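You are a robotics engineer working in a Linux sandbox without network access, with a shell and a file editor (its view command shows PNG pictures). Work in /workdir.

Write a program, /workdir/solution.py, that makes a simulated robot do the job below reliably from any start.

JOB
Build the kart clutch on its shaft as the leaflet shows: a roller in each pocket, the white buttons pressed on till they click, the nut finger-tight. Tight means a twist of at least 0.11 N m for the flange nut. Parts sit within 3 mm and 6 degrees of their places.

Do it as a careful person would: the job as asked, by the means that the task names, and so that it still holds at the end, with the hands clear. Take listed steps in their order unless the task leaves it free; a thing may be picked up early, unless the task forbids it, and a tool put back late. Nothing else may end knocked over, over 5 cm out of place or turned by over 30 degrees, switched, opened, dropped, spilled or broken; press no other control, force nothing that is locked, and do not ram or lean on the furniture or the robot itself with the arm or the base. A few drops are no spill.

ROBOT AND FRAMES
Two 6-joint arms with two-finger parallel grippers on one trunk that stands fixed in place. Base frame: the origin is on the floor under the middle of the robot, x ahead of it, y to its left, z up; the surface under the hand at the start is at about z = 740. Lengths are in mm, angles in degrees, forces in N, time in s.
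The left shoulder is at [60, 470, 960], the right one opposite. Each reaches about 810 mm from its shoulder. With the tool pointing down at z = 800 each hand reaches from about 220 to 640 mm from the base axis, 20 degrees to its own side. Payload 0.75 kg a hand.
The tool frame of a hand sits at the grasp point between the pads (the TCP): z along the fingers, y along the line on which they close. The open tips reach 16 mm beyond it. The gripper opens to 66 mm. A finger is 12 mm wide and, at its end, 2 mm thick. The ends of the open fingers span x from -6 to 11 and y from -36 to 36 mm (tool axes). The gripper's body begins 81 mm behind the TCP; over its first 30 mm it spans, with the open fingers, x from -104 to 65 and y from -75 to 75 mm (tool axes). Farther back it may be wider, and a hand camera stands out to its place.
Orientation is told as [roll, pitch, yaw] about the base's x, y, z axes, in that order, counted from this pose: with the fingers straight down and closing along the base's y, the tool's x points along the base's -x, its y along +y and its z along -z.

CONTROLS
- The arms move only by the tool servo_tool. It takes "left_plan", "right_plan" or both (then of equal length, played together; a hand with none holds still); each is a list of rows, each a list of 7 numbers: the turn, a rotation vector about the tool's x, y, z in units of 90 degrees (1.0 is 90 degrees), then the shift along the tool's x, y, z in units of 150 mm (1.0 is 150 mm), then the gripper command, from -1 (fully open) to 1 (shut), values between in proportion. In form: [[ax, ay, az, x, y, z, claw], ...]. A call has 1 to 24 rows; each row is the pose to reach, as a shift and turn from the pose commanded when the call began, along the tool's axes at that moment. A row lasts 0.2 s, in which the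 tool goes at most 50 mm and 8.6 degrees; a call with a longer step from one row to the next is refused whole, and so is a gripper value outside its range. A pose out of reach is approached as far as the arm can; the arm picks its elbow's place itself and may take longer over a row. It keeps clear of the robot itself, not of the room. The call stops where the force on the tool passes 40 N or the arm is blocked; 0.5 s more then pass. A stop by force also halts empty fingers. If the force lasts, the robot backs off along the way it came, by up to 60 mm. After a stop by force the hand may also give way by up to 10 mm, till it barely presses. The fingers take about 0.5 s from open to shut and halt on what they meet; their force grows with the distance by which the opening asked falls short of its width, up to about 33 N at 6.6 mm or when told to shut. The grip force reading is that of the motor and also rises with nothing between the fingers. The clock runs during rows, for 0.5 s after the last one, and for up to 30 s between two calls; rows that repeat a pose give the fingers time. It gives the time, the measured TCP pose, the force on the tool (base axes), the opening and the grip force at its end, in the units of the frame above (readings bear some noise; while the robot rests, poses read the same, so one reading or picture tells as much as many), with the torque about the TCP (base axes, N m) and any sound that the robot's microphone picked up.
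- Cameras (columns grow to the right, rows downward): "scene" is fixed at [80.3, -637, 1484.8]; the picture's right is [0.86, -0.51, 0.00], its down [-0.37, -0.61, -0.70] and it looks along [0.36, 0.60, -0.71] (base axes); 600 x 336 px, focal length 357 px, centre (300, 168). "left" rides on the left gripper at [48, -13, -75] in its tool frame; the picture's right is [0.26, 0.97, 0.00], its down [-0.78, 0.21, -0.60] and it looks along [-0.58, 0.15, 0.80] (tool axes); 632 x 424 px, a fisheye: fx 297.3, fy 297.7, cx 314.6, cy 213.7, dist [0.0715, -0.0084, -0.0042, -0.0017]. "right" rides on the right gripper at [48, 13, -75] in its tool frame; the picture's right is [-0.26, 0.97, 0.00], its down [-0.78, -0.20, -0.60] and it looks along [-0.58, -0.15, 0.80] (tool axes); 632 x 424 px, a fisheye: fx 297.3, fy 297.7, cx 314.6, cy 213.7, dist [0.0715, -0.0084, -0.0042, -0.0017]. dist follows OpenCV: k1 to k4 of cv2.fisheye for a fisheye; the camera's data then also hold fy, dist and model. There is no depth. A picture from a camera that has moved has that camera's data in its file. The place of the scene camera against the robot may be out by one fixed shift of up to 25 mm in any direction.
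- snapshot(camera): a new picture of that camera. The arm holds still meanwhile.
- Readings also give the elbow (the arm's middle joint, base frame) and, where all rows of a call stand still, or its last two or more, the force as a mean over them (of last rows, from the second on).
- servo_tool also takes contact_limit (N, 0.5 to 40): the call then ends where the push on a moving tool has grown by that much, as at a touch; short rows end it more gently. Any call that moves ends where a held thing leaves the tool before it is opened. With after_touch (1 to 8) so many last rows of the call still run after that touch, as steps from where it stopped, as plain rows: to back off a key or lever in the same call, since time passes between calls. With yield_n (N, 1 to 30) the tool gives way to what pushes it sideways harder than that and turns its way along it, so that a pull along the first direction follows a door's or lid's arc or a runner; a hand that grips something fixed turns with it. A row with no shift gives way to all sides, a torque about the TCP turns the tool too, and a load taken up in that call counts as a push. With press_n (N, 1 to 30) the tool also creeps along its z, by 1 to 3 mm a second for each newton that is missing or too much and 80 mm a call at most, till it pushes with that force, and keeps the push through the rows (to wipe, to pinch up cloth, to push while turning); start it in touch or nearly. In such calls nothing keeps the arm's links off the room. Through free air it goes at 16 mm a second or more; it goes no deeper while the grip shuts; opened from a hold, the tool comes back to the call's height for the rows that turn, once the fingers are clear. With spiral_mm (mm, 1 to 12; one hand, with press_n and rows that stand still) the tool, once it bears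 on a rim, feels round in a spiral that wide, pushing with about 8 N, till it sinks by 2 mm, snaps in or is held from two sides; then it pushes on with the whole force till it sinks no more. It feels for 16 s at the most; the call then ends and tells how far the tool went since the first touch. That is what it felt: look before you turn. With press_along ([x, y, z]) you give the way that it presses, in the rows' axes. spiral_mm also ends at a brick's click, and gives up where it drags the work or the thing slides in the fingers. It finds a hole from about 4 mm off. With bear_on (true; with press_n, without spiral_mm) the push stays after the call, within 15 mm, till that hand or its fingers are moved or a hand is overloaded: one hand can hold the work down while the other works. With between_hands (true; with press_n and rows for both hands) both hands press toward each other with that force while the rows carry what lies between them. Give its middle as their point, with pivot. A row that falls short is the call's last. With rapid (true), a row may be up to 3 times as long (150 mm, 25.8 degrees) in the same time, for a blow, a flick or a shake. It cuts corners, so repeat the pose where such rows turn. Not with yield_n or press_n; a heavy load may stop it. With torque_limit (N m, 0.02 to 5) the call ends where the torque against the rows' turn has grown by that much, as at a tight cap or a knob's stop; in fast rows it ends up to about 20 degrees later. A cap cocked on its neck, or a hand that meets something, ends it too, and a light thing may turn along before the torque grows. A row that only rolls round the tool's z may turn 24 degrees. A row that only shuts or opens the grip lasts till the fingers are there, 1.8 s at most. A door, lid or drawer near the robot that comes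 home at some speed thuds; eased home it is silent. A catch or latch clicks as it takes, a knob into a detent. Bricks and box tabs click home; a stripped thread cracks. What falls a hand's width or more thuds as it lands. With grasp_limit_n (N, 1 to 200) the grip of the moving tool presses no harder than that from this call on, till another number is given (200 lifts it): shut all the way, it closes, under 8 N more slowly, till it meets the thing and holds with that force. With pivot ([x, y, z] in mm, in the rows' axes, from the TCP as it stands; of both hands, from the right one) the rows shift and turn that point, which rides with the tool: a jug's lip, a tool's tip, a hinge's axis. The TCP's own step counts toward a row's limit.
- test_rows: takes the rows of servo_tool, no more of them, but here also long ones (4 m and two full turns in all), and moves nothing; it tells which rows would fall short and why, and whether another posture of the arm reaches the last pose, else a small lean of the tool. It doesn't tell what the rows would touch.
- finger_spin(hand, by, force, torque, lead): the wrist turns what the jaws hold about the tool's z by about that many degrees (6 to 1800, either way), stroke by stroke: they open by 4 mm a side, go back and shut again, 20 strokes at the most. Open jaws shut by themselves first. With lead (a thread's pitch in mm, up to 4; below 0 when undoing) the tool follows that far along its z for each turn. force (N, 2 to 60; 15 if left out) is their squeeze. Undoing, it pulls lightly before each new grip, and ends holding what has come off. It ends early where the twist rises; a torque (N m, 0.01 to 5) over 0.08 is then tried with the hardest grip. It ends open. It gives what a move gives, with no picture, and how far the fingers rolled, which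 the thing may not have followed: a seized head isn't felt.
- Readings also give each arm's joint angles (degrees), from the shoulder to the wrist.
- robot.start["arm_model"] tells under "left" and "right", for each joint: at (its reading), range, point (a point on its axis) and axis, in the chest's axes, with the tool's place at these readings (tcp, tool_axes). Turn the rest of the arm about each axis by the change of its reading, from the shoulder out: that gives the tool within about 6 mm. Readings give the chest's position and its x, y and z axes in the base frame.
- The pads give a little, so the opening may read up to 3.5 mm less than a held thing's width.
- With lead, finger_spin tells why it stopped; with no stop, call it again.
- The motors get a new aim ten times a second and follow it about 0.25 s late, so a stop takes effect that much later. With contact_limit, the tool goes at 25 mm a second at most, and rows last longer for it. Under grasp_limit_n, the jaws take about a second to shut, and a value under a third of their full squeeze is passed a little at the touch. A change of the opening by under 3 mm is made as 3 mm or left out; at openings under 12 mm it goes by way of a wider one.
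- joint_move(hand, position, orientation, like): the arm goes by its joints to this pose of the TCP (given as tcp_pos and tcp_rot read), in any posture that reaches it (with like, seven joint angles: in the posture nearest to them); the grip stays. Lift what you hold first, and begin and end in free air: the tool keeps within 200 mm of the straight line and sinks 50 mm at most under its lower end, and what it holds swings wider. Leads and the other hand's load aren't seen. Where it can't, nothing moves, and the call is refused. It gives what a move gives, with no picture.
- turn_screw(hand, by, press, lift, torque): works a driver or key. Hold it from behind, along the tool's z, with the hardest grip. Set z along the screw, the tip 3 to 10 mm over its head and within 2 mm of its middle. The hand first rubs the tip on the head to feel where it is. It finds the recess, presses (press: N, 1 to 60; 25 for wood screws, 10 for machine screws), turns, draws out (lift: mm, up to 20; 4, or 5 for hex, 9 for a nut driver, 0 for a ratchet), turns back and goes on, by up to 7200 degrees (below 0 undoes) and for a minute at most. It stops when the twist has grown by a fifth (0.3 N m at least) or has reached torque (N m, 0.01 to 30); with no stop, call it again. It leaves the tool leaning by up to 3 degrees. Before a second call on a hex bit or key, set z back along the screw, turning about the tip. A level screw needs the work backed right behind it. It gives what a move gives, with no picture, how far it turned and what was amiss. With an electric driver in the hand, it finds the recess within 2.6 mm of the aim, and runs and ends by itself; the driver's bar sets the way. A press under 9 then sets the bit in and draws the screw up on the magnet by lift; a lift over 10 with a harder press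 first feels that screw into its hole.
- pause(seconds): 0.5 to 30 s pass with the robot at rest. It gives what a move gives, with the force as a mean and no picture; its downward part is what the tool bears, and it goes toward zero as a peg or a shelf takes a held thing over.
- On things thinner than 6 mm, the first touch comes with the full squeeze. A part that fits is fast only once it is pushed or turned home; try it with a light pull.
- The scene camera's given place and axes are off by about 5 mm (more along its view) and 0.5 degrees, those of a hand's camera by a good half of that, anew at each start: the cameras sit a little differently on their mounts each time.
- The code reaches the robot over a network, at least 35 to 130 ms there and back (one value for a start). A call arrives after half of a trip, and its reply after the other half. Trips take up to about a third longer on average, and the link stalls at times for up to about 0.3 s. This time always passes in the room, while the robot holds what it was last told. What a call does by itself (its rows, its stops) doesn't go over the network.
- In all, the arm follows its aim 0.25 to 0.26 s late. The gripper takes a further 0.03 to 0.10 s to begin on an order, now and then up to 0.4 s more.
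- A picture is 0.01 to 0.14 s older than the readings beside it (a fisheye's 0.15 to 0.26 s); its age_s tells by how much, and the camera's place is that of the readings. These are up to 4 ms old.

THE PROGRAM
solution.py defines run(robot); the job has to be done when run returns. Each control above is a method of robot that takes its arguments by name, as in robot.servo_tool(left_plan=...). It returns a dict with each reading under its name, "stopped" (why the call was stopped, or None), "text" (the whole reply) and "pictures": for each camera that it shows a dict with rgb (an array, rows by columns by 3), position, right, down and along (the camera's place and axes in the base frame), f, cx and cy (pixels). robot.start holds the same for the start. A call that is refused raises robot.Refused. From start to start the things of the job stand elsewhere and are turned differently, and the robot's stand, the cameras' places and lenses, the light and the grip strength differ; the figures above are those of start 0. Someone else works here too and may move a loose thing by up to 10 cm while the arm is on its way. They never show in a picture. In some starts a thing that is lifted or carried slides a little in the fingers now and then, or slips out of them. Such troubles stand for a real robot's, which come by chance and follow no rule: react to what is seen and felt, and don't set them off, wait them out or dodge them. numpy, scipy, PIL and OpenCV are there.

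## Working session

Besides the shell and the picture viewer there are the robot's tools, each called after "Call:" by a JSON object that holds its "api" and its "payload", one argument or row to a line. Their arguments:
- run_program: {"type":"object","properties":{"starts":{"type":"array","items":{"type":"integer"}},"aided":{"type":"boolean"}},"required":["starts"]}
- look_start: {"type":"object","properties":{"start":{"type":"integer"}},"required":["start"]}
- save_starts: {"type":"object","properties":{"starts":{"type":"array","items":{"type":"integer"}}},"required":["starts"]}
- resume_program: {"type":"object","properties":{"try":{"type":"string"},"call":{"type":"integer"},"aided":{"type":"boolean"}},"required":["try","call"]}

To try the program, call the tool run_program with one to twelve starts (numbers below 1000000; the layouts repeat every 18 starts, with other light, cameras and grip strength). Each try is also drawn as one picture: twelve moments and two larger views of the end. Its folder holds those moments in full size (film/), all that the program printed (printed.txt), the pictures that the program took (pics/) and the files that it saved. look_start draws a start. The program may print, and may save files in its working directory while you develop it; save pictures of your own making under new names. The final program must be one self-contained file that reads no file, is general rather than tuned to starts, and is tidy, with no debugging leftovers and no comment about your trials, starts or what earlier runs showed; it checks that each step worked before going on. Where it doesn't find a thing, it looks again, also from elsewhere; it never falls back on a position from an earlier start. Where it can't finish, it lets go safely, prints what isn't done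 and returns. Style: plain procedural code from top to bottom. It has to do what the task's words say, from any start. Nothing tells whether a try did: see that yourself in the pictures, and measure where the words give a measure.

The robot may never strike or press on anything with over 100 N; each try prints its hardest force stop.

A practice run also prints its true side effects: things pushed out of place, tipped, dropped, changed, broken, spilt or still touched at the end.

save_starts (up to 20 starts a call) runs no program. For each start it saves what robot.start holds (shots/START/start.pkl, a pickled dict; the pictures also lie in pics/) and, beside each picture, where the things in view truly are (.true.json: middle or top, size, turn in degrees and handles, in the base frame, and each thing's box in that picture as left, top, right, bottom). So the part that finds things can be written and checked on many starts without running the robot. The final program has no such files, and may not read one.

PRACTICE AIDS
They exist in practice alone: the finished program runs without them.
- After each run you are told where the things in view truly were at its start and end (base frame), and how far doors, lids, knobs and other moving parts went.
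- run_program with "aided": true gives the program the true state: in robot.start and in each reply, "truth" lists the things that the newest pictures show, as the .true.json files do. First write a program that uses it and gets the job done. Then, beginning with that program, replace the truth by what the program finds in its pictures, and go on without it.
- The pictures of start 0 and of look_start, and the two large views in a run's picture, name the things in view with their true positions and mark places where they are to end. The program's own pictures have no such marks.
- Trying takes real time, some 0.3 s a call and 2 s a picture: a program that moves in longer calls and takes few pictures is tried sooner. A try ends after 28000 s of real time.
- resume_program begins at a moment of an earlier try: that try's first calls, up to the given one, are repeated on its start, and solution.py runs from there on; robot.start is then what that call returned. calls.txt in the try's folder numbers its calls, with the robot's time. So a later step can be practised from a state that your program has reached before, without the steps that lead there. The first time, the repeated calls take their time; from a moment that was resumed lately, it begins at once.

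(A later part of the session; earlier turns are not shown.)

```bash
cd /workdir; ls; wc -l src/*; cat src/00_head.py src/10_geometry.py
```

```text
__pycache__
build.sh
dev
final.sh
final_034.py
pics
runs
shots
solution.py
src
src_026
src_028
src_030
src_031
src_034
start0
     7 src/00_head.py
   143 src/10_geometry.py
   107 src/20_camera.py
    39 src/25_hand.py
    94 src/30_calibration.py
   137 src/40_edges.py
   171 src/50_motion.py
    47 src/55_survey.py
   266 src/60_find.py
   302 src/65_plan.py
   360 src/70_handling.py
   108 src/80_rings.py
   198 src/85_pockets.py
   117 src/90_run.py
  2096 total
"""Builds the kart clutch on its shaft as the leaflet shows.

The hand cameras first survey the bench: its wood grain calibrates the arms, and the parts are
found by their colours and outlines. Then, in the leaflet's order, each part is measured from
close by, taken, fitted and checked. After a setback the hands are cleared, what went missing is
looked for, and the step is tried again. Lengths are in mm, angles in degrees, forces in N.
"""
import cv2
import numpy as np
from scipy.optimize import differential_evolution
from scipy.spatial.transform import Rotation

# ---------------------------------------------------------------- geometry

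HANDS = ('left', 'right')
OTHER = {'left': 'right', 'right': 'left'}
UP = np.array([0.0, 0.0, 1.0])
TOOL_DOWN = np.diag([-1.0, 1.0, -1.0])
TABLE = 740.0


def rot(vector):
    """Rotation matrix of a rotation vector in degrees."""
    return cv2.Rodrigues(np.radians(np.asarray(vector, float)))[0]


def rotvec(matrix):
    return Rotation.from_matrix(matrix).as_rotvec(degrees=True)


def rot_x(angle):
    return rot([angle, 0, 0])


def rot_y(angle):
    return rot([0, angle, 0])


def rot_z(angle):
    return rot([0, 0, angle])


def wrap(angle, period=360.0):
    return (angle + period / 2) % period - period / 2


def unit(vector):
    return vector / np.maximum(np.linalg.norm(vector, axis=-1, keepdims=True), 1e-9)


def heading(angle):
    """Level unit vector at an azimuth in degrees."""
    return np.array([np.cos(np.radians(angle)), np.sin(np.radians(angle)), 0.0])


def azimuth(vector):
    return np.degrees(np.arctan2(vector[1], vector[0]))


def gap(a, b):
    """Level distance between two points."""
    return np.hypot(a[0] - b[0], a[1] - b[1])


def at_height(point, z):
    return np.array([point[0], point[1], z], float)


def tool_turn(facing, lean):
    """Tool axes with the camera looking toward `facing` and the fingers leaning that way."""
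    return rot_z(facing) @ rot_y(-lean) @ TOOL_DOWN


# ---------------------------------------------------------------- kinematics
# Joint vectors: base turn, shoulder, elbow, forearm roll, wrist pitch, tool roll.

SHOULDER = {'left': np.array([60.0, 470.0, 959.6]), 'right': np.array([60.0, -470.0, 959.6])}
UPPER_ARM = np.array([60.0, 0.0, 300.0])
FOREARM, HAND_LENGTH = 300.0, 199.4
MIRROR = np.array([-1, 1, 1, -1, 1, -1])
LOAD = {'left': 0.0, 'right': 0.0}


def chain(hand, q):
    """Tool position and axes, and each joint's axis and pivot."""
    base = rot_z(q[0])
    upper = base @ rot_y(q[1])
    fore = upper @ rot_y(q[2])
    rolled = fore @ rot_z(q[3])
    pitched = rolled @ rot_y(q[4])
    tool = pitched @ rot_z(q[5])
    shoulder = SHOULDER[hand]
    elbow = shoulder + upper @ UPPER_ARM
    wrist = elbow + FOREARM * fore[:, 2]
    axes = np.array([base[:, 2], upper[:, 1], fore[:, 1], rolled[:, 2], pitched[:, 1], tool[:, 2]])
    pivots = np.array([shoulder, shoulder, elbow, wrist, wrist, wrist])
    return wrist + HAND_LENGTH * tool[:, 2], tool, axes, pivots


def forward(hand, q):
    return chain(hand, q)[:2]


def jacobian(hand, q):
    """Tool shift (mm) and turn (degrees) for each degree of each joint."""
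    tip, _, axes, pivots = chain(hand, q)
    return np.vstack([np.radians(np.cross(axes, tip - pivots).T), axes.T])


def inverse(hand, positions, turns):
    """Elbow-up joint angles for one or many tool poses; beyond the arm's length the elbow is straight."""
    wrist = positions - HAND_LENGTH * turns[..., 2] - SHOULDER[hand]
    upper, crank = np.linalg.norm(UPPER_ARM), np.arctan2(UPPER_ARM[0], UPPER_ARM[2])
    span = np.clip(np.linalg.norm(wrist, axis=-1), 60, upper + FOREARM - 0.01)
    lift = np.arccos((upper ** 2 + span ** 2 - FOREARM ** 2) / (2 * upper * span))
    q0 = np.arctan2(wrist[..., 1], wrist[..., 0])
    q1 = np.arctan2(np.hypot(wrist[..., 0], wrist[..., 1]), wrist[..., 2]) - lift - crank
    q2 = np.arccos((span ** 2 - upper ** 2 - FOREARM ** 2) / (2 * upper * FOREARM)) + crank
    rest = Rotation.from_euler('ZY', np.stack([q0, q1 + q2], -1)).inv().as_matrix() @ turns
    return np.degrees(np.stack([q0, q1, q2, np.arctan2(rest[..., 1, 2], rest[..., 0, 2]),
                                np.arccos(np.clip(rest[..., 2, 2], -1, 1)),
                                np.arctan2(rest[..., 2, 1], -rest[..., 2, 0])], -1))


def weight_torque(hand, q):
    """Rough torque of the arm's weight and its load about each joint, in N m."""
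    tip, tool, axes, pivots = chain(hand, q)
    shoulder, elbow, wrist = pivots[1:4]
    places = np.array([(shoulder + elbow) / 2, (elbow + wrist) / 2, wrist, wrist + 90 * tool[:, 2],
                       tip + 10 * tool[:, 2]])
    masses = np.array([1.2, 1.0, 0.6, 0.7, LOAD[hand]])
    carried = np.arange(6)[:, None] <= np.array([1, 2, 4, 5, 5])
    levers = ((places - pivots[:, None]) * (masses * carried)[..., None]).sum(1)
    return (np.cross(levers, -0.0098 * UP) * axes).sum(1)


def read_joints(hand, reply):
    """Joint angles of a reply, sharpened with the finer tool and elbow readings."""
    listed = np.delete(reply[hand + '_joint angles'], 2) * (MIRROR if hand == 'left' else 1)
    turn = Rotation.from_euler('xyz', reply[hand + '_tcp_rot'], degrees=True).as_matrix() @ TOOL_DOWN
    tip, tool, axes, pivots = chain(hand, listed)
    elbow = np.zeros((3, 6))
    elbow[:, :2] = np.radians(np.cross(axes[:2], pivots[2] - pivots[:2]).T)
    weights = np.repeat([10, 20, 2, 25], [3, 3, 3, 6])
    rows = np.vstack([jacobian(hand, listed), elbow, np.eye(6)])
    errors = np.r_[reply[hand + '_tcp_pos'] - tip, rotvec(turn @ tool.T),
                   reply[hand + '_elbow'] - pivots[2], np.zeros(6)]
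    return listed + np.linalg.lstsq(rows * weights[:, None], errors * weights, rcond=None)[0]
```

```bash
cd /workdir; cat src/50_motion.py src/55_survey.py
```

```text
# ---------------------------------------------------------------- moving the arms
# Each joint rests short of its aim by a bias, a sag and a friction band. These are
# learnt from the readings and added to the aims.

JOINT_LOW = np.array([-150, -60, 20, -160, 16, -168])
JOINT_HIGH = np.array([150, 69, 160, 160, 122, 168])
LAG_START = np.array([[0, 0, 0.28], [0, -0.11, 0.55], [0, -0.08, 0.5],
                      [0, -0.5, 0.17], [0, -0.6, 0.17], [0, 0, 0.4]])
LAG_LEEWAY = np.array([0.4, 0.8, 1.0, 0.6, 0.8, 0.5])
GIVE = np.array([0.25, 0.25, 0.18, 1.15, 1.4, 1.15])  # degrees for each N m
HELD = {'left': None, 'right': None}
HEARD = []


def take_readings(reply):
    """Keep the joint angles, openings, forces and sounds of a reply."""
    for hand in HANDS:
        ARM[hand].update(q=read_joints(hand, reply), listed=reply[hand + '_joint angles'], width=reply[hand + '_width'],
                         force=np.array(reply.get(hand + '_mean force', reply[hand + '_contact_force'])))
    HEARD.append(str(reply.get('heard', '')))
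    return reply


def pose(hand):
    return true_tool(hand, ARM[hand]['q'])


def bearing(hand):
    """How hard the hand presses down on something, in N."""
    return ARM[hand]['force'][2] + 9.8 * LOAD[hand]


def strain(q):
    """How near joint vectors come to the joints' ends; infinite beyond them."""
    margins = np.minimum(q - JOINT_LOW, JOINT_HIGH - q) / [30, 15, 35, 30, 20, 30]
    return np.where(margins.min(-1) > 0, (np.maximum(1 - margins, 0) ** 2).sum(-1), np.inf)


def lag_terms(hand, q, ways):
    return np.c_[np.ones(6), weight_torque(hand, q), ways]


def aim_for(hand, q, ways=np.zeros(6)):
    """The aim that brings the joints to q when they arrive moving in the given ways."""
    return q + (ARM[hand]['lag'] * lag_terms(hand, q, ways)).sum(1)


def learn_lag(hand, wanted, ways):
    """Kalman step on the lag of each joint that was meant to move."""
    arm = ARM[hand]
    for k, terms in enumerate(lag_terms(hand, wanted, ways)):
        if ways[k]:
            doubt = arm['doubt'][k] + np.diag([0.08, 0, 0.03]) ** 2
            gain = doubt @ terms / (terms @ doubt @ terms + 0.09 ** 2)
            change = arm['lag'][k] + gain * np.clip(wanted[k] - arm['q'][k], -0.6, 0.6) - LAG_START[k]
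            arm['lag'][k] = LAG_START[k] + np.clip(change, -LAG_LEEWAY[k], LAG_LEEWAY[k])
            arm['doubt'][k] = doubt - np.outer(gain, terms @ doubt)


def reset_aim(robot, hand):
    """Give the arm an absolute aim where it stands, since a stop leaves its aim in doubt."""
    aim = aim_for(hand, ARM[hand]['q'])
    tip, tool = forward(hand, aim)
    angles = Rotation.from_matrix(tool @ TOOL_DOWN.T).as_euler('xyz', degrees=True)
    take_readings(robot.joint_move(hand=hand, position=tip.tolist(), orientation=angles.tolist(),
                                   like=list(ARM[hand]['listed'])))
    ARM[hand].update(aim=aim, astray=False)


def step_size(hand, a, b):
    """The step between two joint vectors as a share of the longest row."""
    (tip_a, tool_a), (tip_b, tool_b) = forward(hand, a), forward(hand, b)
    return max(np.linalg.norm(tip_b - tip_a) / 48, np.linalg.norm(rotvec(tool_a.T @ tool_b)) / 8.3)


def play(robot, hand, aims, **options):
    """Send joint aims as rows; tells whether they all ran as asked."""
    arm = ARM[hand]
    aims = np.clip(aims, JOINT_LOW - 5, JOINT_HIGH + 0.8)
    rows = []
    for before, aim in zip([arm['aim']] + list(aims), aims):
        rows += list(np.linspace(before, aim, int(step_size(hand, before, aim) * 1.1) + 2)[1:])
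    for batch in np.array_split(rows, -(-len(rows) // 24)):
        tip, tool = forward(hand, arm['aim'])
        plan = [[*rotvec(tool.T @ turn) / 90, *tool.T @ (place - tip) / 150, arm['claw']]
                for place, turn in (forward(hand, aim) for aim in batch)]
        reply = take_readings(robot.servo_tool(**{hand + '_plan': plan}, **options))
        arm['aim'] = batch[-1]
        if reply['stopped']:
            for halted in HANDS:
                ARM[halted].update(aim=aim_for(halted, ARM[halted]['q']), astray=True)
        short = 'out of reach' in reply['text']
        if short:
            reset_aim(robot, hand)
        if HELD[hand] and arm['width'] < 7:
            thing, HELD[hand], LOAD[hand] = HELD[hand], None, 0.0
            thing.update(position=pose(hand)[0], fitted=False, lost=True)
            raise RuntimeError('the %s slipped out of the fingers' % thing['kind'])
        if short or reply['stopped']:
            return False
    return True


def follow(robot, hand, path, pace=0.7, free=True, **options):
    """Move smoothly through joint readings; `free` says that nothing should be touched on the way."""
    path = np.array([ARM[hand]['q']] + list(path))
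    lengths = np.cumsum([0] + [step_size(hand, a, b) + np.abs(b - a).max() / 30 + 1e-6
                               for a, b in zip(path, path[1:])])
    ramp = np.arange(1.0, int(lengths[-1] / pace) + 5)
    speeds = np.minimum(1, np.minimum(ramp / 3, ramp[::-1] / 4))
    marks = lengths[-1] * np.cumsum(speeds) / speeds.sum()
    wanted = np.array([np.interp(marks, lengths, joint) for joint in path.T]).T
    steps = np.diff(wanted, axis=0, prepend=path[:1])
    ways = np.sign(steps) * (np.abs(steps) > 1e-4)
    aims = [aim_for(hand, q, way) for q, way in zip(wanted, ways)]
    done = play(robot, hand, aims + aims[-1:] * 5, **options)
    if free and not done:
        raise RuntimeError('the %s arm was held up on its way' % hand)
    if done and np.isfinite(strain(path[-1])) and bearing(hand) < 8:
        learn_lag(hand, path[-1], ways[-1] if free else ways[-1] * [0, -1 < bearing(hand) < 3, 0, 0, 0, 0])
    return done


def bear_down(robot, hand, point, q, force):
    """Aim so that a point of the tool, resting at these joint readings, pushes straight down."""
    slopes = jacobian(hand, q + ARM[hand]['offset'])
    levers = np.degrees(slopes[2]) + np.cross(slopes[3:].T, true_tool(hand, q)[1] @ point)[:, 2]
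    bends = -force * levers / 1000 * GIVE
    aim = aim_for(hand, q, np.clip(bends / 0.3, -1, 1)) + bends
    return play(robot, hand, np.linspace(ARM[hand]['aim'], aim, 4)[[1, 2, 3, 3, 3, 3]])


def rest(robot, hand, rows=2):
    """Let the joints sit in the middle of their friction."""
    return play(robot, hand, [aim_for(hand, ARM[hand]['q'])] * rows)


def nudged(hand, q, point, shift, twist=0.0, joints=(1, 3, 4, 5)):
    """Joint readings that shift a point of the tool and twist it about the vertical, by these joints."""
    joints, q = list(joints), q.copy()
    tip, start = true_tool(hand, q)
    goal = tip + start @ point + shift
    weights = np.array([1, 1, 1 if 1 in joints else 0.02, 1])
    for _ in range(3):
        tip, tool = true_tool(hand, q)
        slopes = jacobian(hand, q + ARM[hand]['offset'])
        slopes[:3] += np.radians(np.cross(slopes[3:].T, tool @ point).T)
        slopes = slopes[[0, 1, 2, 5]][:, joints] * weights[:, None]
        error = np.r_[goal - tip - tool @ point, twist - rotvec(tool @ start.T)[2]] * weights
        q[joints] += np.linalg.solve(slopes.T @ slopes + 0.01 * np.eye(len(joints)), slopes.T @ error)
    return q


def set_grip(robot, hand, width):
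    """Open the fingers to a width, or shut them with 0."""
    ARM[hand]['claw'] = float(np.clip(1 - width / 33, -1, 1))
    rest(robot, hand, 5)
    return ARM[hand]['width']


def wake_arms(robot):
    """Take the first readings and give both arms a known aim."""
    take_readings(robot.start)
    for hand in HANDS:
        learn_lens(hand, robot.start)
        spread = np.abs(LAG_START) * 0.25 + [0.1, 0, 0]
        ARM[hand].update(claw=-1.0, lag=LAG_START.copy(), doubt=np.array([np.diag(s ** 2) for s in spread]))
    for hand in HANDS:
        reset_aim(robot, hand)


# ---------------------------------------------------------------- looking round

SURVEY = np.array([[27, 41, 46, 21, 86, -109], [2, 23, 72, -21, 84, -89], [8, 28, 70, -17, 118, -12],
                   [0, 32, 60, 14, 118, 21], [18, 32, 62, 18, 117, 2], [35, 38, 47, 17, 77, 90],
                   [45, 32, 66, -10, 62, 40], [11, -7, 112, 17, 89, 7]], float)
PARKED = np.array([0.0, -10, 100, 0, 90, 0])


def sided(hand, q):
    """The right arm's joint vector mirrored for the left."""
    return q * MIRROR if hand == 'left' else q


PARK = {hand: sided(hand, PARKED) for hand in HANDS}


def look(robot, hand):
    """A picture from a hand at rest, with its true pose."""
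    rest(robot, hand)
    picture = robot.snapshot(camera=hand)['pictures'][hand]
    view = locate({'hand': hand, 'q': ARM[hand]['q'], 'width': ARM[hand]['width'], 'rgb': picture['rgb']})
    view['clear'] = clear_of_fingers(view)
    return view


def survey(robot, swing=0):
    """Pictures of the whole bench from both hands, the arms swung by this angle."""
    views = []
    for hand in HANDS:
        ARM[hand]['claw'] = -1.0
        follow(robot, hand, [PARK[hand]])
    for hand in HANDS:
        for q in SURVEY + [swing, 0, 0, 0, 0, 0]:
            follow(robot, hand, [sided(hand, q)])
            views.append(look(robot, hand))
        follow(robot, hand, [PARK[hand]])
    return views


def masked(view, points):
    """The picture without what these points enclose."""
    hidden = np.zeros_like(view['clear'])
    cv2.fillConvexPoly(hidden, cv2.convexHull(project(view, points).round().astype(np.int32)), 1)
    return dict({key: view[key] for key in ('hand', 'rgb', 'eye', 'axes')},
                clear=view['clear'] * (1 - cv2.dilate(hidden, disc(3))))
```

```bash
cd /workdir; cat src/65_plan.py
```

```text
# ---------------------------------------------------------------- room for the hand

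# The large parts as stacks of discs: (radius, top).
DISCS = {'fixed sheave': [(52, 6), (30, 12), (12, 58)], 'sliding sheave': [(52, 20), (16.5, 32)],
         'ramp plate': [(50, 4), (15, 16)]}
SHAFT_TOP = 126.0


def raise_disc(heights, centre, radius, top):
    mask = np.zeros(heights.shape, np.uint8)
    cell = (np.asarray(centre[:2]) - BENCH_LOW) / MAP_STEP * 8
    cv2.circle(mask, (int(cell[1]), int(cell[0])), int(radius / MAP_STEP * 8), 1, -1, shift=3)
    np.maximum(heights, np.float32(top) * mask, out=heights)


def map_ground():
    """Heights of what stays put: bench, robot, leaflet, jig and shaft."""
    grid = level_grid(BENCH_LOW, BENCH_HIGH, TABLE, MAP_STEP)
    depth = cv2.distanceTransform(WORK['leaflet'], cv2.DIST_L2, 3) * MAP_STEP
    heights = np.minimum(TABLE + (10 + 2 * depth) * (depth > 0), TABLE + 270).astype(np.float32)
    heights[(np.abs(grid - WORK['axis'])[..., :2] <= JIG_SIZE / 2).all(2)] = TABLE + JIG_HEIGHT
    for bolt in lattice((-BOLT[0], BOLT[0]), (-BOLT[1], BOLT[1]), (0,)):
        raise_disc(heights, WORK['axis'] + bolt, 8, TABLE + 22)
    heights[grid[..., 0] < ROBOT_FRONT] = TABLE + 95
    sides = grid[WORK['free'], 1]
    heights[(grid[..., 1] < sides.min() - 50) | (grid[..., 1] > sides.max() + 50)] = TABLE + 200
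    raise_disc(heights, WORK['axis'], 22, TABLE + 30)
    raise_disc(heights, WORK['axis'], 8.5, TABLE + SHAFT_TOP)
    WORK['ground'] = heights


def on_shaft(thing):
    return thing['kind'] in STAGES and gap(thing['position'], WORK['axis']) < 20


def post_places(sheave, z):
    return [sheave['position'] + sheave['turn'] @ (POST_RADIUS * heading(angle) + z * UP) for angle in POSTS]


def height_maps(without=None, built=False):
    """How high things stand over the bench: closely for the fingers, widely for the rest of the hand."""
    heights = WORK['ground'].copy()
    if built:
        raise_disc(heights, WORK['axis'], 56, TABLE + 118)
    for place in [(a + b) / 2 for a in WORK['rests'] for b in WORK['rests'] if gap(a, b) < 110]:
        raise_disc(heights, place, 26, TABLE + 12)
    for thing in THINGS:
        kind, position = thing['kind'], thing['position']
        if kind == 'sliding sheave' and all(thing is not held for held in HELD.values()):
            for post in post_places(thing, 33.5):
                raise_disc(heights, post, 2.5, post[2])
        if thing is without or thing['lost']:
            continue
        for radius, top in DISCS.get(kind, []):
            raise_disc(heights, position, radius, position[2] + top)
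        if kind not in DISCS:
            long = kind == 'button' and is_lying(thing['turn'])
            raise_disc(heights, middle_of(thing), KINDS[kind][1] + 4 * long, top_of(thing) + 4 * long)
    return heights, cv2.dilate(heights, disc(5))


def room_under(heights, points):
    """The least height of each set of points over a height map."""
    cells = np.clip(((points[..., :2] - BENCH_LOW) / MAP_STEP + 0.5).astype(int), 0, np.array(heights.shape) - 1)
    return (points[..., 2] - heights[cells[..., 0], cells[..., 1]]).min(-1)


def both_fingers(width):
    return np.vstack([finger_points(width, side) for side in (-1, 1)])


def pose_costs(hand, positions, turns, widths, rise, maps):
    """How awkward tool poses are, entered from `rise` above; infinite where they can't be taken."""
    costs = 2 * (1 + turns[:, 2, 2] + sum(strain(rough_joints(hand, positions + h * UP, turns)) for h in (0, rise)))
    able = np.isfinite(costs)
    room = room_under(maps[1], positions[able, None] + HAND_BODY @ turns[able].transpose(0, 2, 1))
    costs[able] += np.where(room > 5, np.maximum((22 - room) / 17, 0) ** 2, np.inf)
    able = np.isfinite(costs)
    fingers = both_fingers(0) + widths[able, None, None] * (both_fingers(1) - both_fingers(0))
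    points = positions[able, None] + fingers @ turns[able].transpose(0, 2, 1)
    costs[able] += np.where(room_under(maps[0], points) > -1.5, 0, np.inf) + 0.4 * (room_under(maps[1], points) < -1.5)
    costs[able] += 2 * ((points[..., 0] < ROBOT_FRONT + 14) & (points[..., 2] > TABLE + 38)).any(1)
    sight_line = np.linspace(FINGER_TIP, mount(hand)[0], 9)[2:6] @ turns[able].transpose(0, 2, 1)
    costs[able] += 1.5 * (room_under(maps[1], positions[able, None] + sight_line) < 13 - rise)
    for tried_hand, position, turn in WORK['failed']:
        alike = (np.linalg.norm(positions - position, axis=1) < 20) & ((turns * turn).sum((1, 2)) > 2.9)
        costs += 1.5 * alike * (tried_hand == hand)
    return costs


# ---------------------------------------------------------------- choosing grips
# A grip is the tool's place and axes in the part's own axes, the width between the pads, and a risk.

# width between the pads, and how high over the part's foot the finger tips end
UPRIGHT_GRIP = {'spacer': (32, 2), 'fixed sheave': (24, 34), 'idler': (34, 3), 'sliding sheave': (33, 23.5),
                'ramp plate': (29.5, 5.5), 'washer': (32, 0), 'nut': (18, 6)}
LEANS = (-35, -25, -10, 0, 10, 20, 28, 35, 40, 45, 50)
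SLACK = 7.0


def grip_at(thing, point, facing, lean, width, risk=0.0, tilt=0.0):
    """The grip whose fingers' lowest corner is level with a point and whose pads close over it."""
    turn = rot(tilt * heading(facing)) @ tool_turn(facing, lean)
    aside = 5 * np.clip(lean / 55, -1, 1)
    lift = (5 - abs(aside)) * abs(np.sin(np.radians(lean))) + (width + SLACK) / 2 * abs(np.sin(np.radians(tilt)))
    aside -= FINGER_TIP[0] * (thing['kind'] == 'nut')
    position = point + lift * UP - turn @ (FINGER_TIP + [aside, 0, 0])
    return {'place': (position - thing['position']) @ thing['turn'], 'turn': thing['turn'].T @ turn,
            'width': width, 'risk': risk}


def final_grips(thing):
    """The grips on a part, as it lies, that serve to fit it."""
    kind, middle, axis = thing['kind'], thing['position'], thing['turn'][:, 2]
    if kind == 'roller':
        return [grip_at(thing, middle - 1.5 * UP, azimuth(axis) + turn, lean, 13)
                for turn in (90, 270) for lean in LEANS]
    if kind == 'button':
        return [grip_at(thing, middle + 3 * axis - 5 * UP, azimuth(-axis), lean, 13) for lean in LEANS if lean > 30]
    (width, height), yaw = UPRIGHT_GRIP[kind], azimuth(thing['turn'][:, 0])
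    turns, most = (range(30, 360, 60), 20) if kind == 'nut' else (range(0, 360, 15), 90)
    return [grip_at(thing, middle + height * UP, yaw + turn, lean, width)
            for turn in turns for lean in LEANS if abs(lean) <= most]


def other_grips(thing):
    """Further grips, good enough to carry a part to a better place."""
    kind, middle, axis = thing['kind'], thing['position'], thing['turn'][:, 2]
    if kind == 'nut':
        return [grip_at(thing, middle + 5 * UP, azimuth(thing['turn'][:, 0]) + turn, lean,
                        *((18, 0.7) if turn % 60 == 30 else (21, 1.5))) for turn in range(0, 360, 10) for lean in LEANS]
    if kind == 'button':
        return [grip_at(thing, middle + shift * axis - 5 * UP, azimuth(axis) + turn, lean,
                        round(np.abs(heading(turn)) @ [13, 21, 0]),
                        0.7 + abs(heading(2 * turn)[1]) + abs(shift) / 6 + abs(tilt) / 12, tilt)
                for turn in range(0, 360, 10) for lean in LEANS for tilt in (-12, 0, 12)
                for shift in ((-5, 0, 5) if abs(wrap(turn, 180)) <= 30 else (0,))]
    return []


def tool_for(grip, position, turn):
    """The tool's pose when a part in this grip has that pose."""
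    return position + turn @ grip['place'], turn @ grip['turn']


def grip_costs(grips, poses, rise, maps):
    """Costs by hand, pose of the part and grip."""
    positions, turns = (np.array(values) for values in zip(*poses))
    places = positions[:, None] + np.array([grip['place'] for grip in grips]) @ turns.transpose(0, 2, 1)
    tools = turns[:, None] @ np.array([grip['turn'] for grip in grips])
    widths = np.tile([grip['width'] + SLACK for grip in grips], len(poses))
    batches = np.array_split(np.arange(len(widths)), 1 + len(widths) // 1500)
    costs = [pose_costs(hand, places.reshape(-1, 3)[batch], tools.reshape(-1, 3, 3)[batch], widths[batch], rise, maps)
             for hand in HANDS for batch in batches]
    return np.hstack(costs).reshape(2, len(poses), len(grips))


def twist_costs(grips, poses, angle, maps):
    """Costs by hand, pose and grip of turning a part by an angle about the vertical."""
    return np.max([grip_costs(grips, [(position, rot_z(part) @ turn) for position, turn in poses], 0, maps)
                   for part in np.linspace(0, angle, int(np.ceil(abs(angle) / 15)) + 1)], axis=0)


def seat_costs(thing, grips, seats, maps):
    """Costs by hand, seat and grip of fitting a part."""
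    if thing['kind'] in ROLLING:
        heights = maps[0].copy()
        raise_disc(heights, WORK['axis'], 14, TABLE + SHAFT_TOP + 3)
        return grip_costs(grips, seats, 25, (heights, maps[1]))
    costs = grip_costs(grips, seats, TABLE + SHAFT_TOP + 12 - seats[0][0][2], maps)
    if thing['kind'] == 'nut':
        costs += twist_costs(grips, seats, -60, maps) + [25 * (1 + grip['turn'][2, 2]) for grip in grips]
    return costs


def resting(thing, place=(0, 0), yaw=0):
    """The part as it would rest on the bench at a place, in the usual way."""
    turn = rot_z(yaw) @ rot_y(TILTS.get(thing['kind'], [0])[0])
    return dict(thing, position=rest_pose(thing['kind'], at_height(place, TABLE), turn)[0], turn=turn)


def free_places(thing, maps):
    """Places of the bench with room to put a part down and take it again."""
    bare = (maps[0] <= TABLE) & WORK['free']
    room = cv2.distanceTransform(bare.astype(np.uint8), cv2.DIST_L2, 3) * MAP_STEP
    places = level_grid(BENCH_LOW, BENCH_HIGH, TABLE, MAP_STEP)[::20, ::20]
    wanted = max(KINDS[thing['kind']][1] + 18, 42)
    return places[(room[::20, ::20] > wanted) & (places[..., 0] > 250) & (places[..., 0] < 560)
                  & (np.abs(places[..., 1]) < 380)]


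def taking_costs(thing, grips, maps):
    return grip_costs(grips, [(thing['position'], thing['turn'])], 25, maps) + [grip['risk'] for grip in grips]


def snug_grip(hand, button, facing, heights):
    """The slanted grip on a lying button that keeps farthest from the joints' ends, the shaft and the ground."""
    middle, axis = button['position'], button['turn'][:, 2]
    rail = lattice(np.linspace(-22, 22, 7), np.linspace(-75, 75, 21), np.linspace(-102, -76, 4))
    shell = np.vstack([HAND_BODY, rail, both_fingers(19)])

    def grip_for(shift, askew, lean, tilt):
        point = middle + shift * axis - (13 + SLACK) / 2 * abs(np.sin(np.radians(tilt))) * UP
        return dict(grip_at(button, point, facing + askew, lean, 13, 2.0, tilt), width=11, snug=True)

    def leeway(values):
        position, turn = tool_for(grip_for(*values), middle, button['turn'])
        q, points = joints_for(hand, position, turn), position + shell @ turn.T
        from_shaft = np.linalg.norm((points - WORK['axis'])[points[:, 2] < TABLE + SHAFT_TOP + 2, :2], axis=1) - 8.5
        spare = 1 + np.minimum(q - JOINT_LOW, JOINT_HIGH - q).min()
        return min(3 * spare, 15 * spare + 10, from_shaft.min(initial=99), room_under(heights, points) + 1)

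    best = differential_evolution(lambda values: -leeway(values), [(-7.5, 7.5), (-22, 22), (-35, 55), (-34, 34)],
                                  seed=0, maxiter=45, popsize=12, polish=False)
    dbg('snug', hand, best.x, -best.fun)
    return grip_for(*best.x), -best.fun


def snug_grips(button, maps):
    """Grips and their costs for a button that lies where no ordinary grip has room."""
    hand, facing = nearer_hand(button['position']), azimuth(button['turn'][:, 2])
    grips, leeways = zip(*(snug_grip(hand, button, facing + side, maps[0]) for side in (0, 180)))
    costs = np.full((2, 1, 2), np.inf)
    costs[HANDS.index(hand), 0] = [8 - leeway if leeway > -2 else np.inf for leeway in leeways]
    return grips, costs


def best_plan(costs, grips, goals, move):
    hand, goal, grip = np.unravel_index(costs.argmin(), costs.shape)
    return {'cost': costs.min(), 'hand': HANDS[hand], 'grip': grips[grip], 'goal': goals[goal], 'move': move}


def plan_direct(thing, seats):
    """The cheapest way to bring a part straight to one of its seats."""
    maps, grips = height_maps(thing), final_grips(thing)
    return best_plan(taking_costs(thing, grips, maps) + seat_costs(thing, grips, seats, maps), grips, seats, 'fit')


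def bench_stops(thing, turn, maps):
    """Poses in which a part could be put down on the bench, tilted as in this turn."""
    poses = [rest_pose(thing['kind'], np.zeros(3), rot_z(yaw) @ turn) for yaw in range(0, 360, 30)]
    places = list(free_places(thing, maps)) or [at_height(thing['position'], TABLE)]
    return [(place + position, stop_turn) for place in places for position, stop_turn in poses]


def plan_detour(thing, seats):
    """The cheapest way to bring a part to a place on the bench from which it can go to a seat."""
    maps, later, grips = height_maps(thing), height_maps(thing, built=True), final_grips(thing) + other_grips(thing)
    take = taking_costs(thing, grips, maps)
    if thing['kind'] == 'button' and np.isinf(take.min()):
        grips, take = snug_grips(thing, maps)
    best = np.argsort(take.min((0, 1)))[:40]
    grips, take = [grips[k] for k in best], take[..., best]
    stops = bench_stops(thing, resting(thing)['turn'], maps)
    again = final_grips(resting(thing))
    again = again[::1 if len(again) < 50 else 5]
    onward = grip_costs(again, stops, 25, later) + seat_costs(thing, again, seats, maps).min(1, keepdims=True)
    costs = 0.6 * (take + grip_costs(grips, stops, 25, maps)) + onward.min((0, 2))[:, None] + 1.5
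    return best_plan(costs, grips, stops, 'shift')


def plan_tipping(thing, wanted):
    """The cheapest way to tip a part toward a wanted tilt and put it down again."""
    kind, turn, maps = thing['kind'], thing['turn'], height_maps(thing)
    facings = azimuth(turn[:, 2]) + np.array([0, 180]) if is_lying(turn) else range(0, 360, 30)
    grips = [grip_at(thing, middle_of(thing) - 3 * UP, facing, lean, 2 * KINDS[kind][1], 0.5)
             for facing in facings for lean in range(-45, 56, 10)]
    take, plans = taking_costs(thing, grips, maps), []
    for k in np.argsort(take.min((0, 1)))[:80]:
        for angle in (-90, -70, -56, 56, 70, 90):
            tipped = turn @ rot(angle * grips[k]['turn'][:, 1])
            if abs(tilt_of(tipped) - wanted) < abs(tilt_of(turn) - wanted) - 45:
                stops = bench_stops(thing, tipped, maps)
                costs = take[..., k, None] + grip_costs(grips[k:k + 1], stops, 25, maps) + (90 - abs(angle)) / 25
                plans.append(best_plan(costs, grips[k:k + 1], stops, 'shift'))
    return min(plans, key=lambda plan: plan['cost'])


def plan_twist(thing, angle):
    """The cheapest way to turn a fitted part about the shaft by an angle."""
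    maps, grips, poses = height_maps(thing), final_grips(thing), [(thing['position'], thing['turn'])]
    costs = taking_costs(thing, grips, maps) + twist_costs(grips, poses, angle, maps)
    return best_plan(costs, grips, [(thing['position'], rot_z(angle) @ thing['turn'])], 'twist')


def plan_move(thing, seats, detour=False):
    """The next move for a part: straight to a seat, to a better place, or back onto its usual side."""
    if tumbled(thing):
        return plan_tipping(thing, TILTS[thing['kind']][0])
    plans = [] if detour else [plan_direct(thing, seats)]
    if detour or plans[0]['cost'] >= 3:
        plans.append(plan_detour(thing, seats))
    return min(plans, key=lambda plan: plan['cost'])


def in_shadow(thing):
    """Whether the finished clutch would make a part much harder to take."""
    grips = final_grips(thing) + other_grips(thing)
    now, later = (taking_costs(thing, grips, height_maps(thing, built)).min() for built in (False, True))
    return later > now + 1 or np.isinf(later)
```

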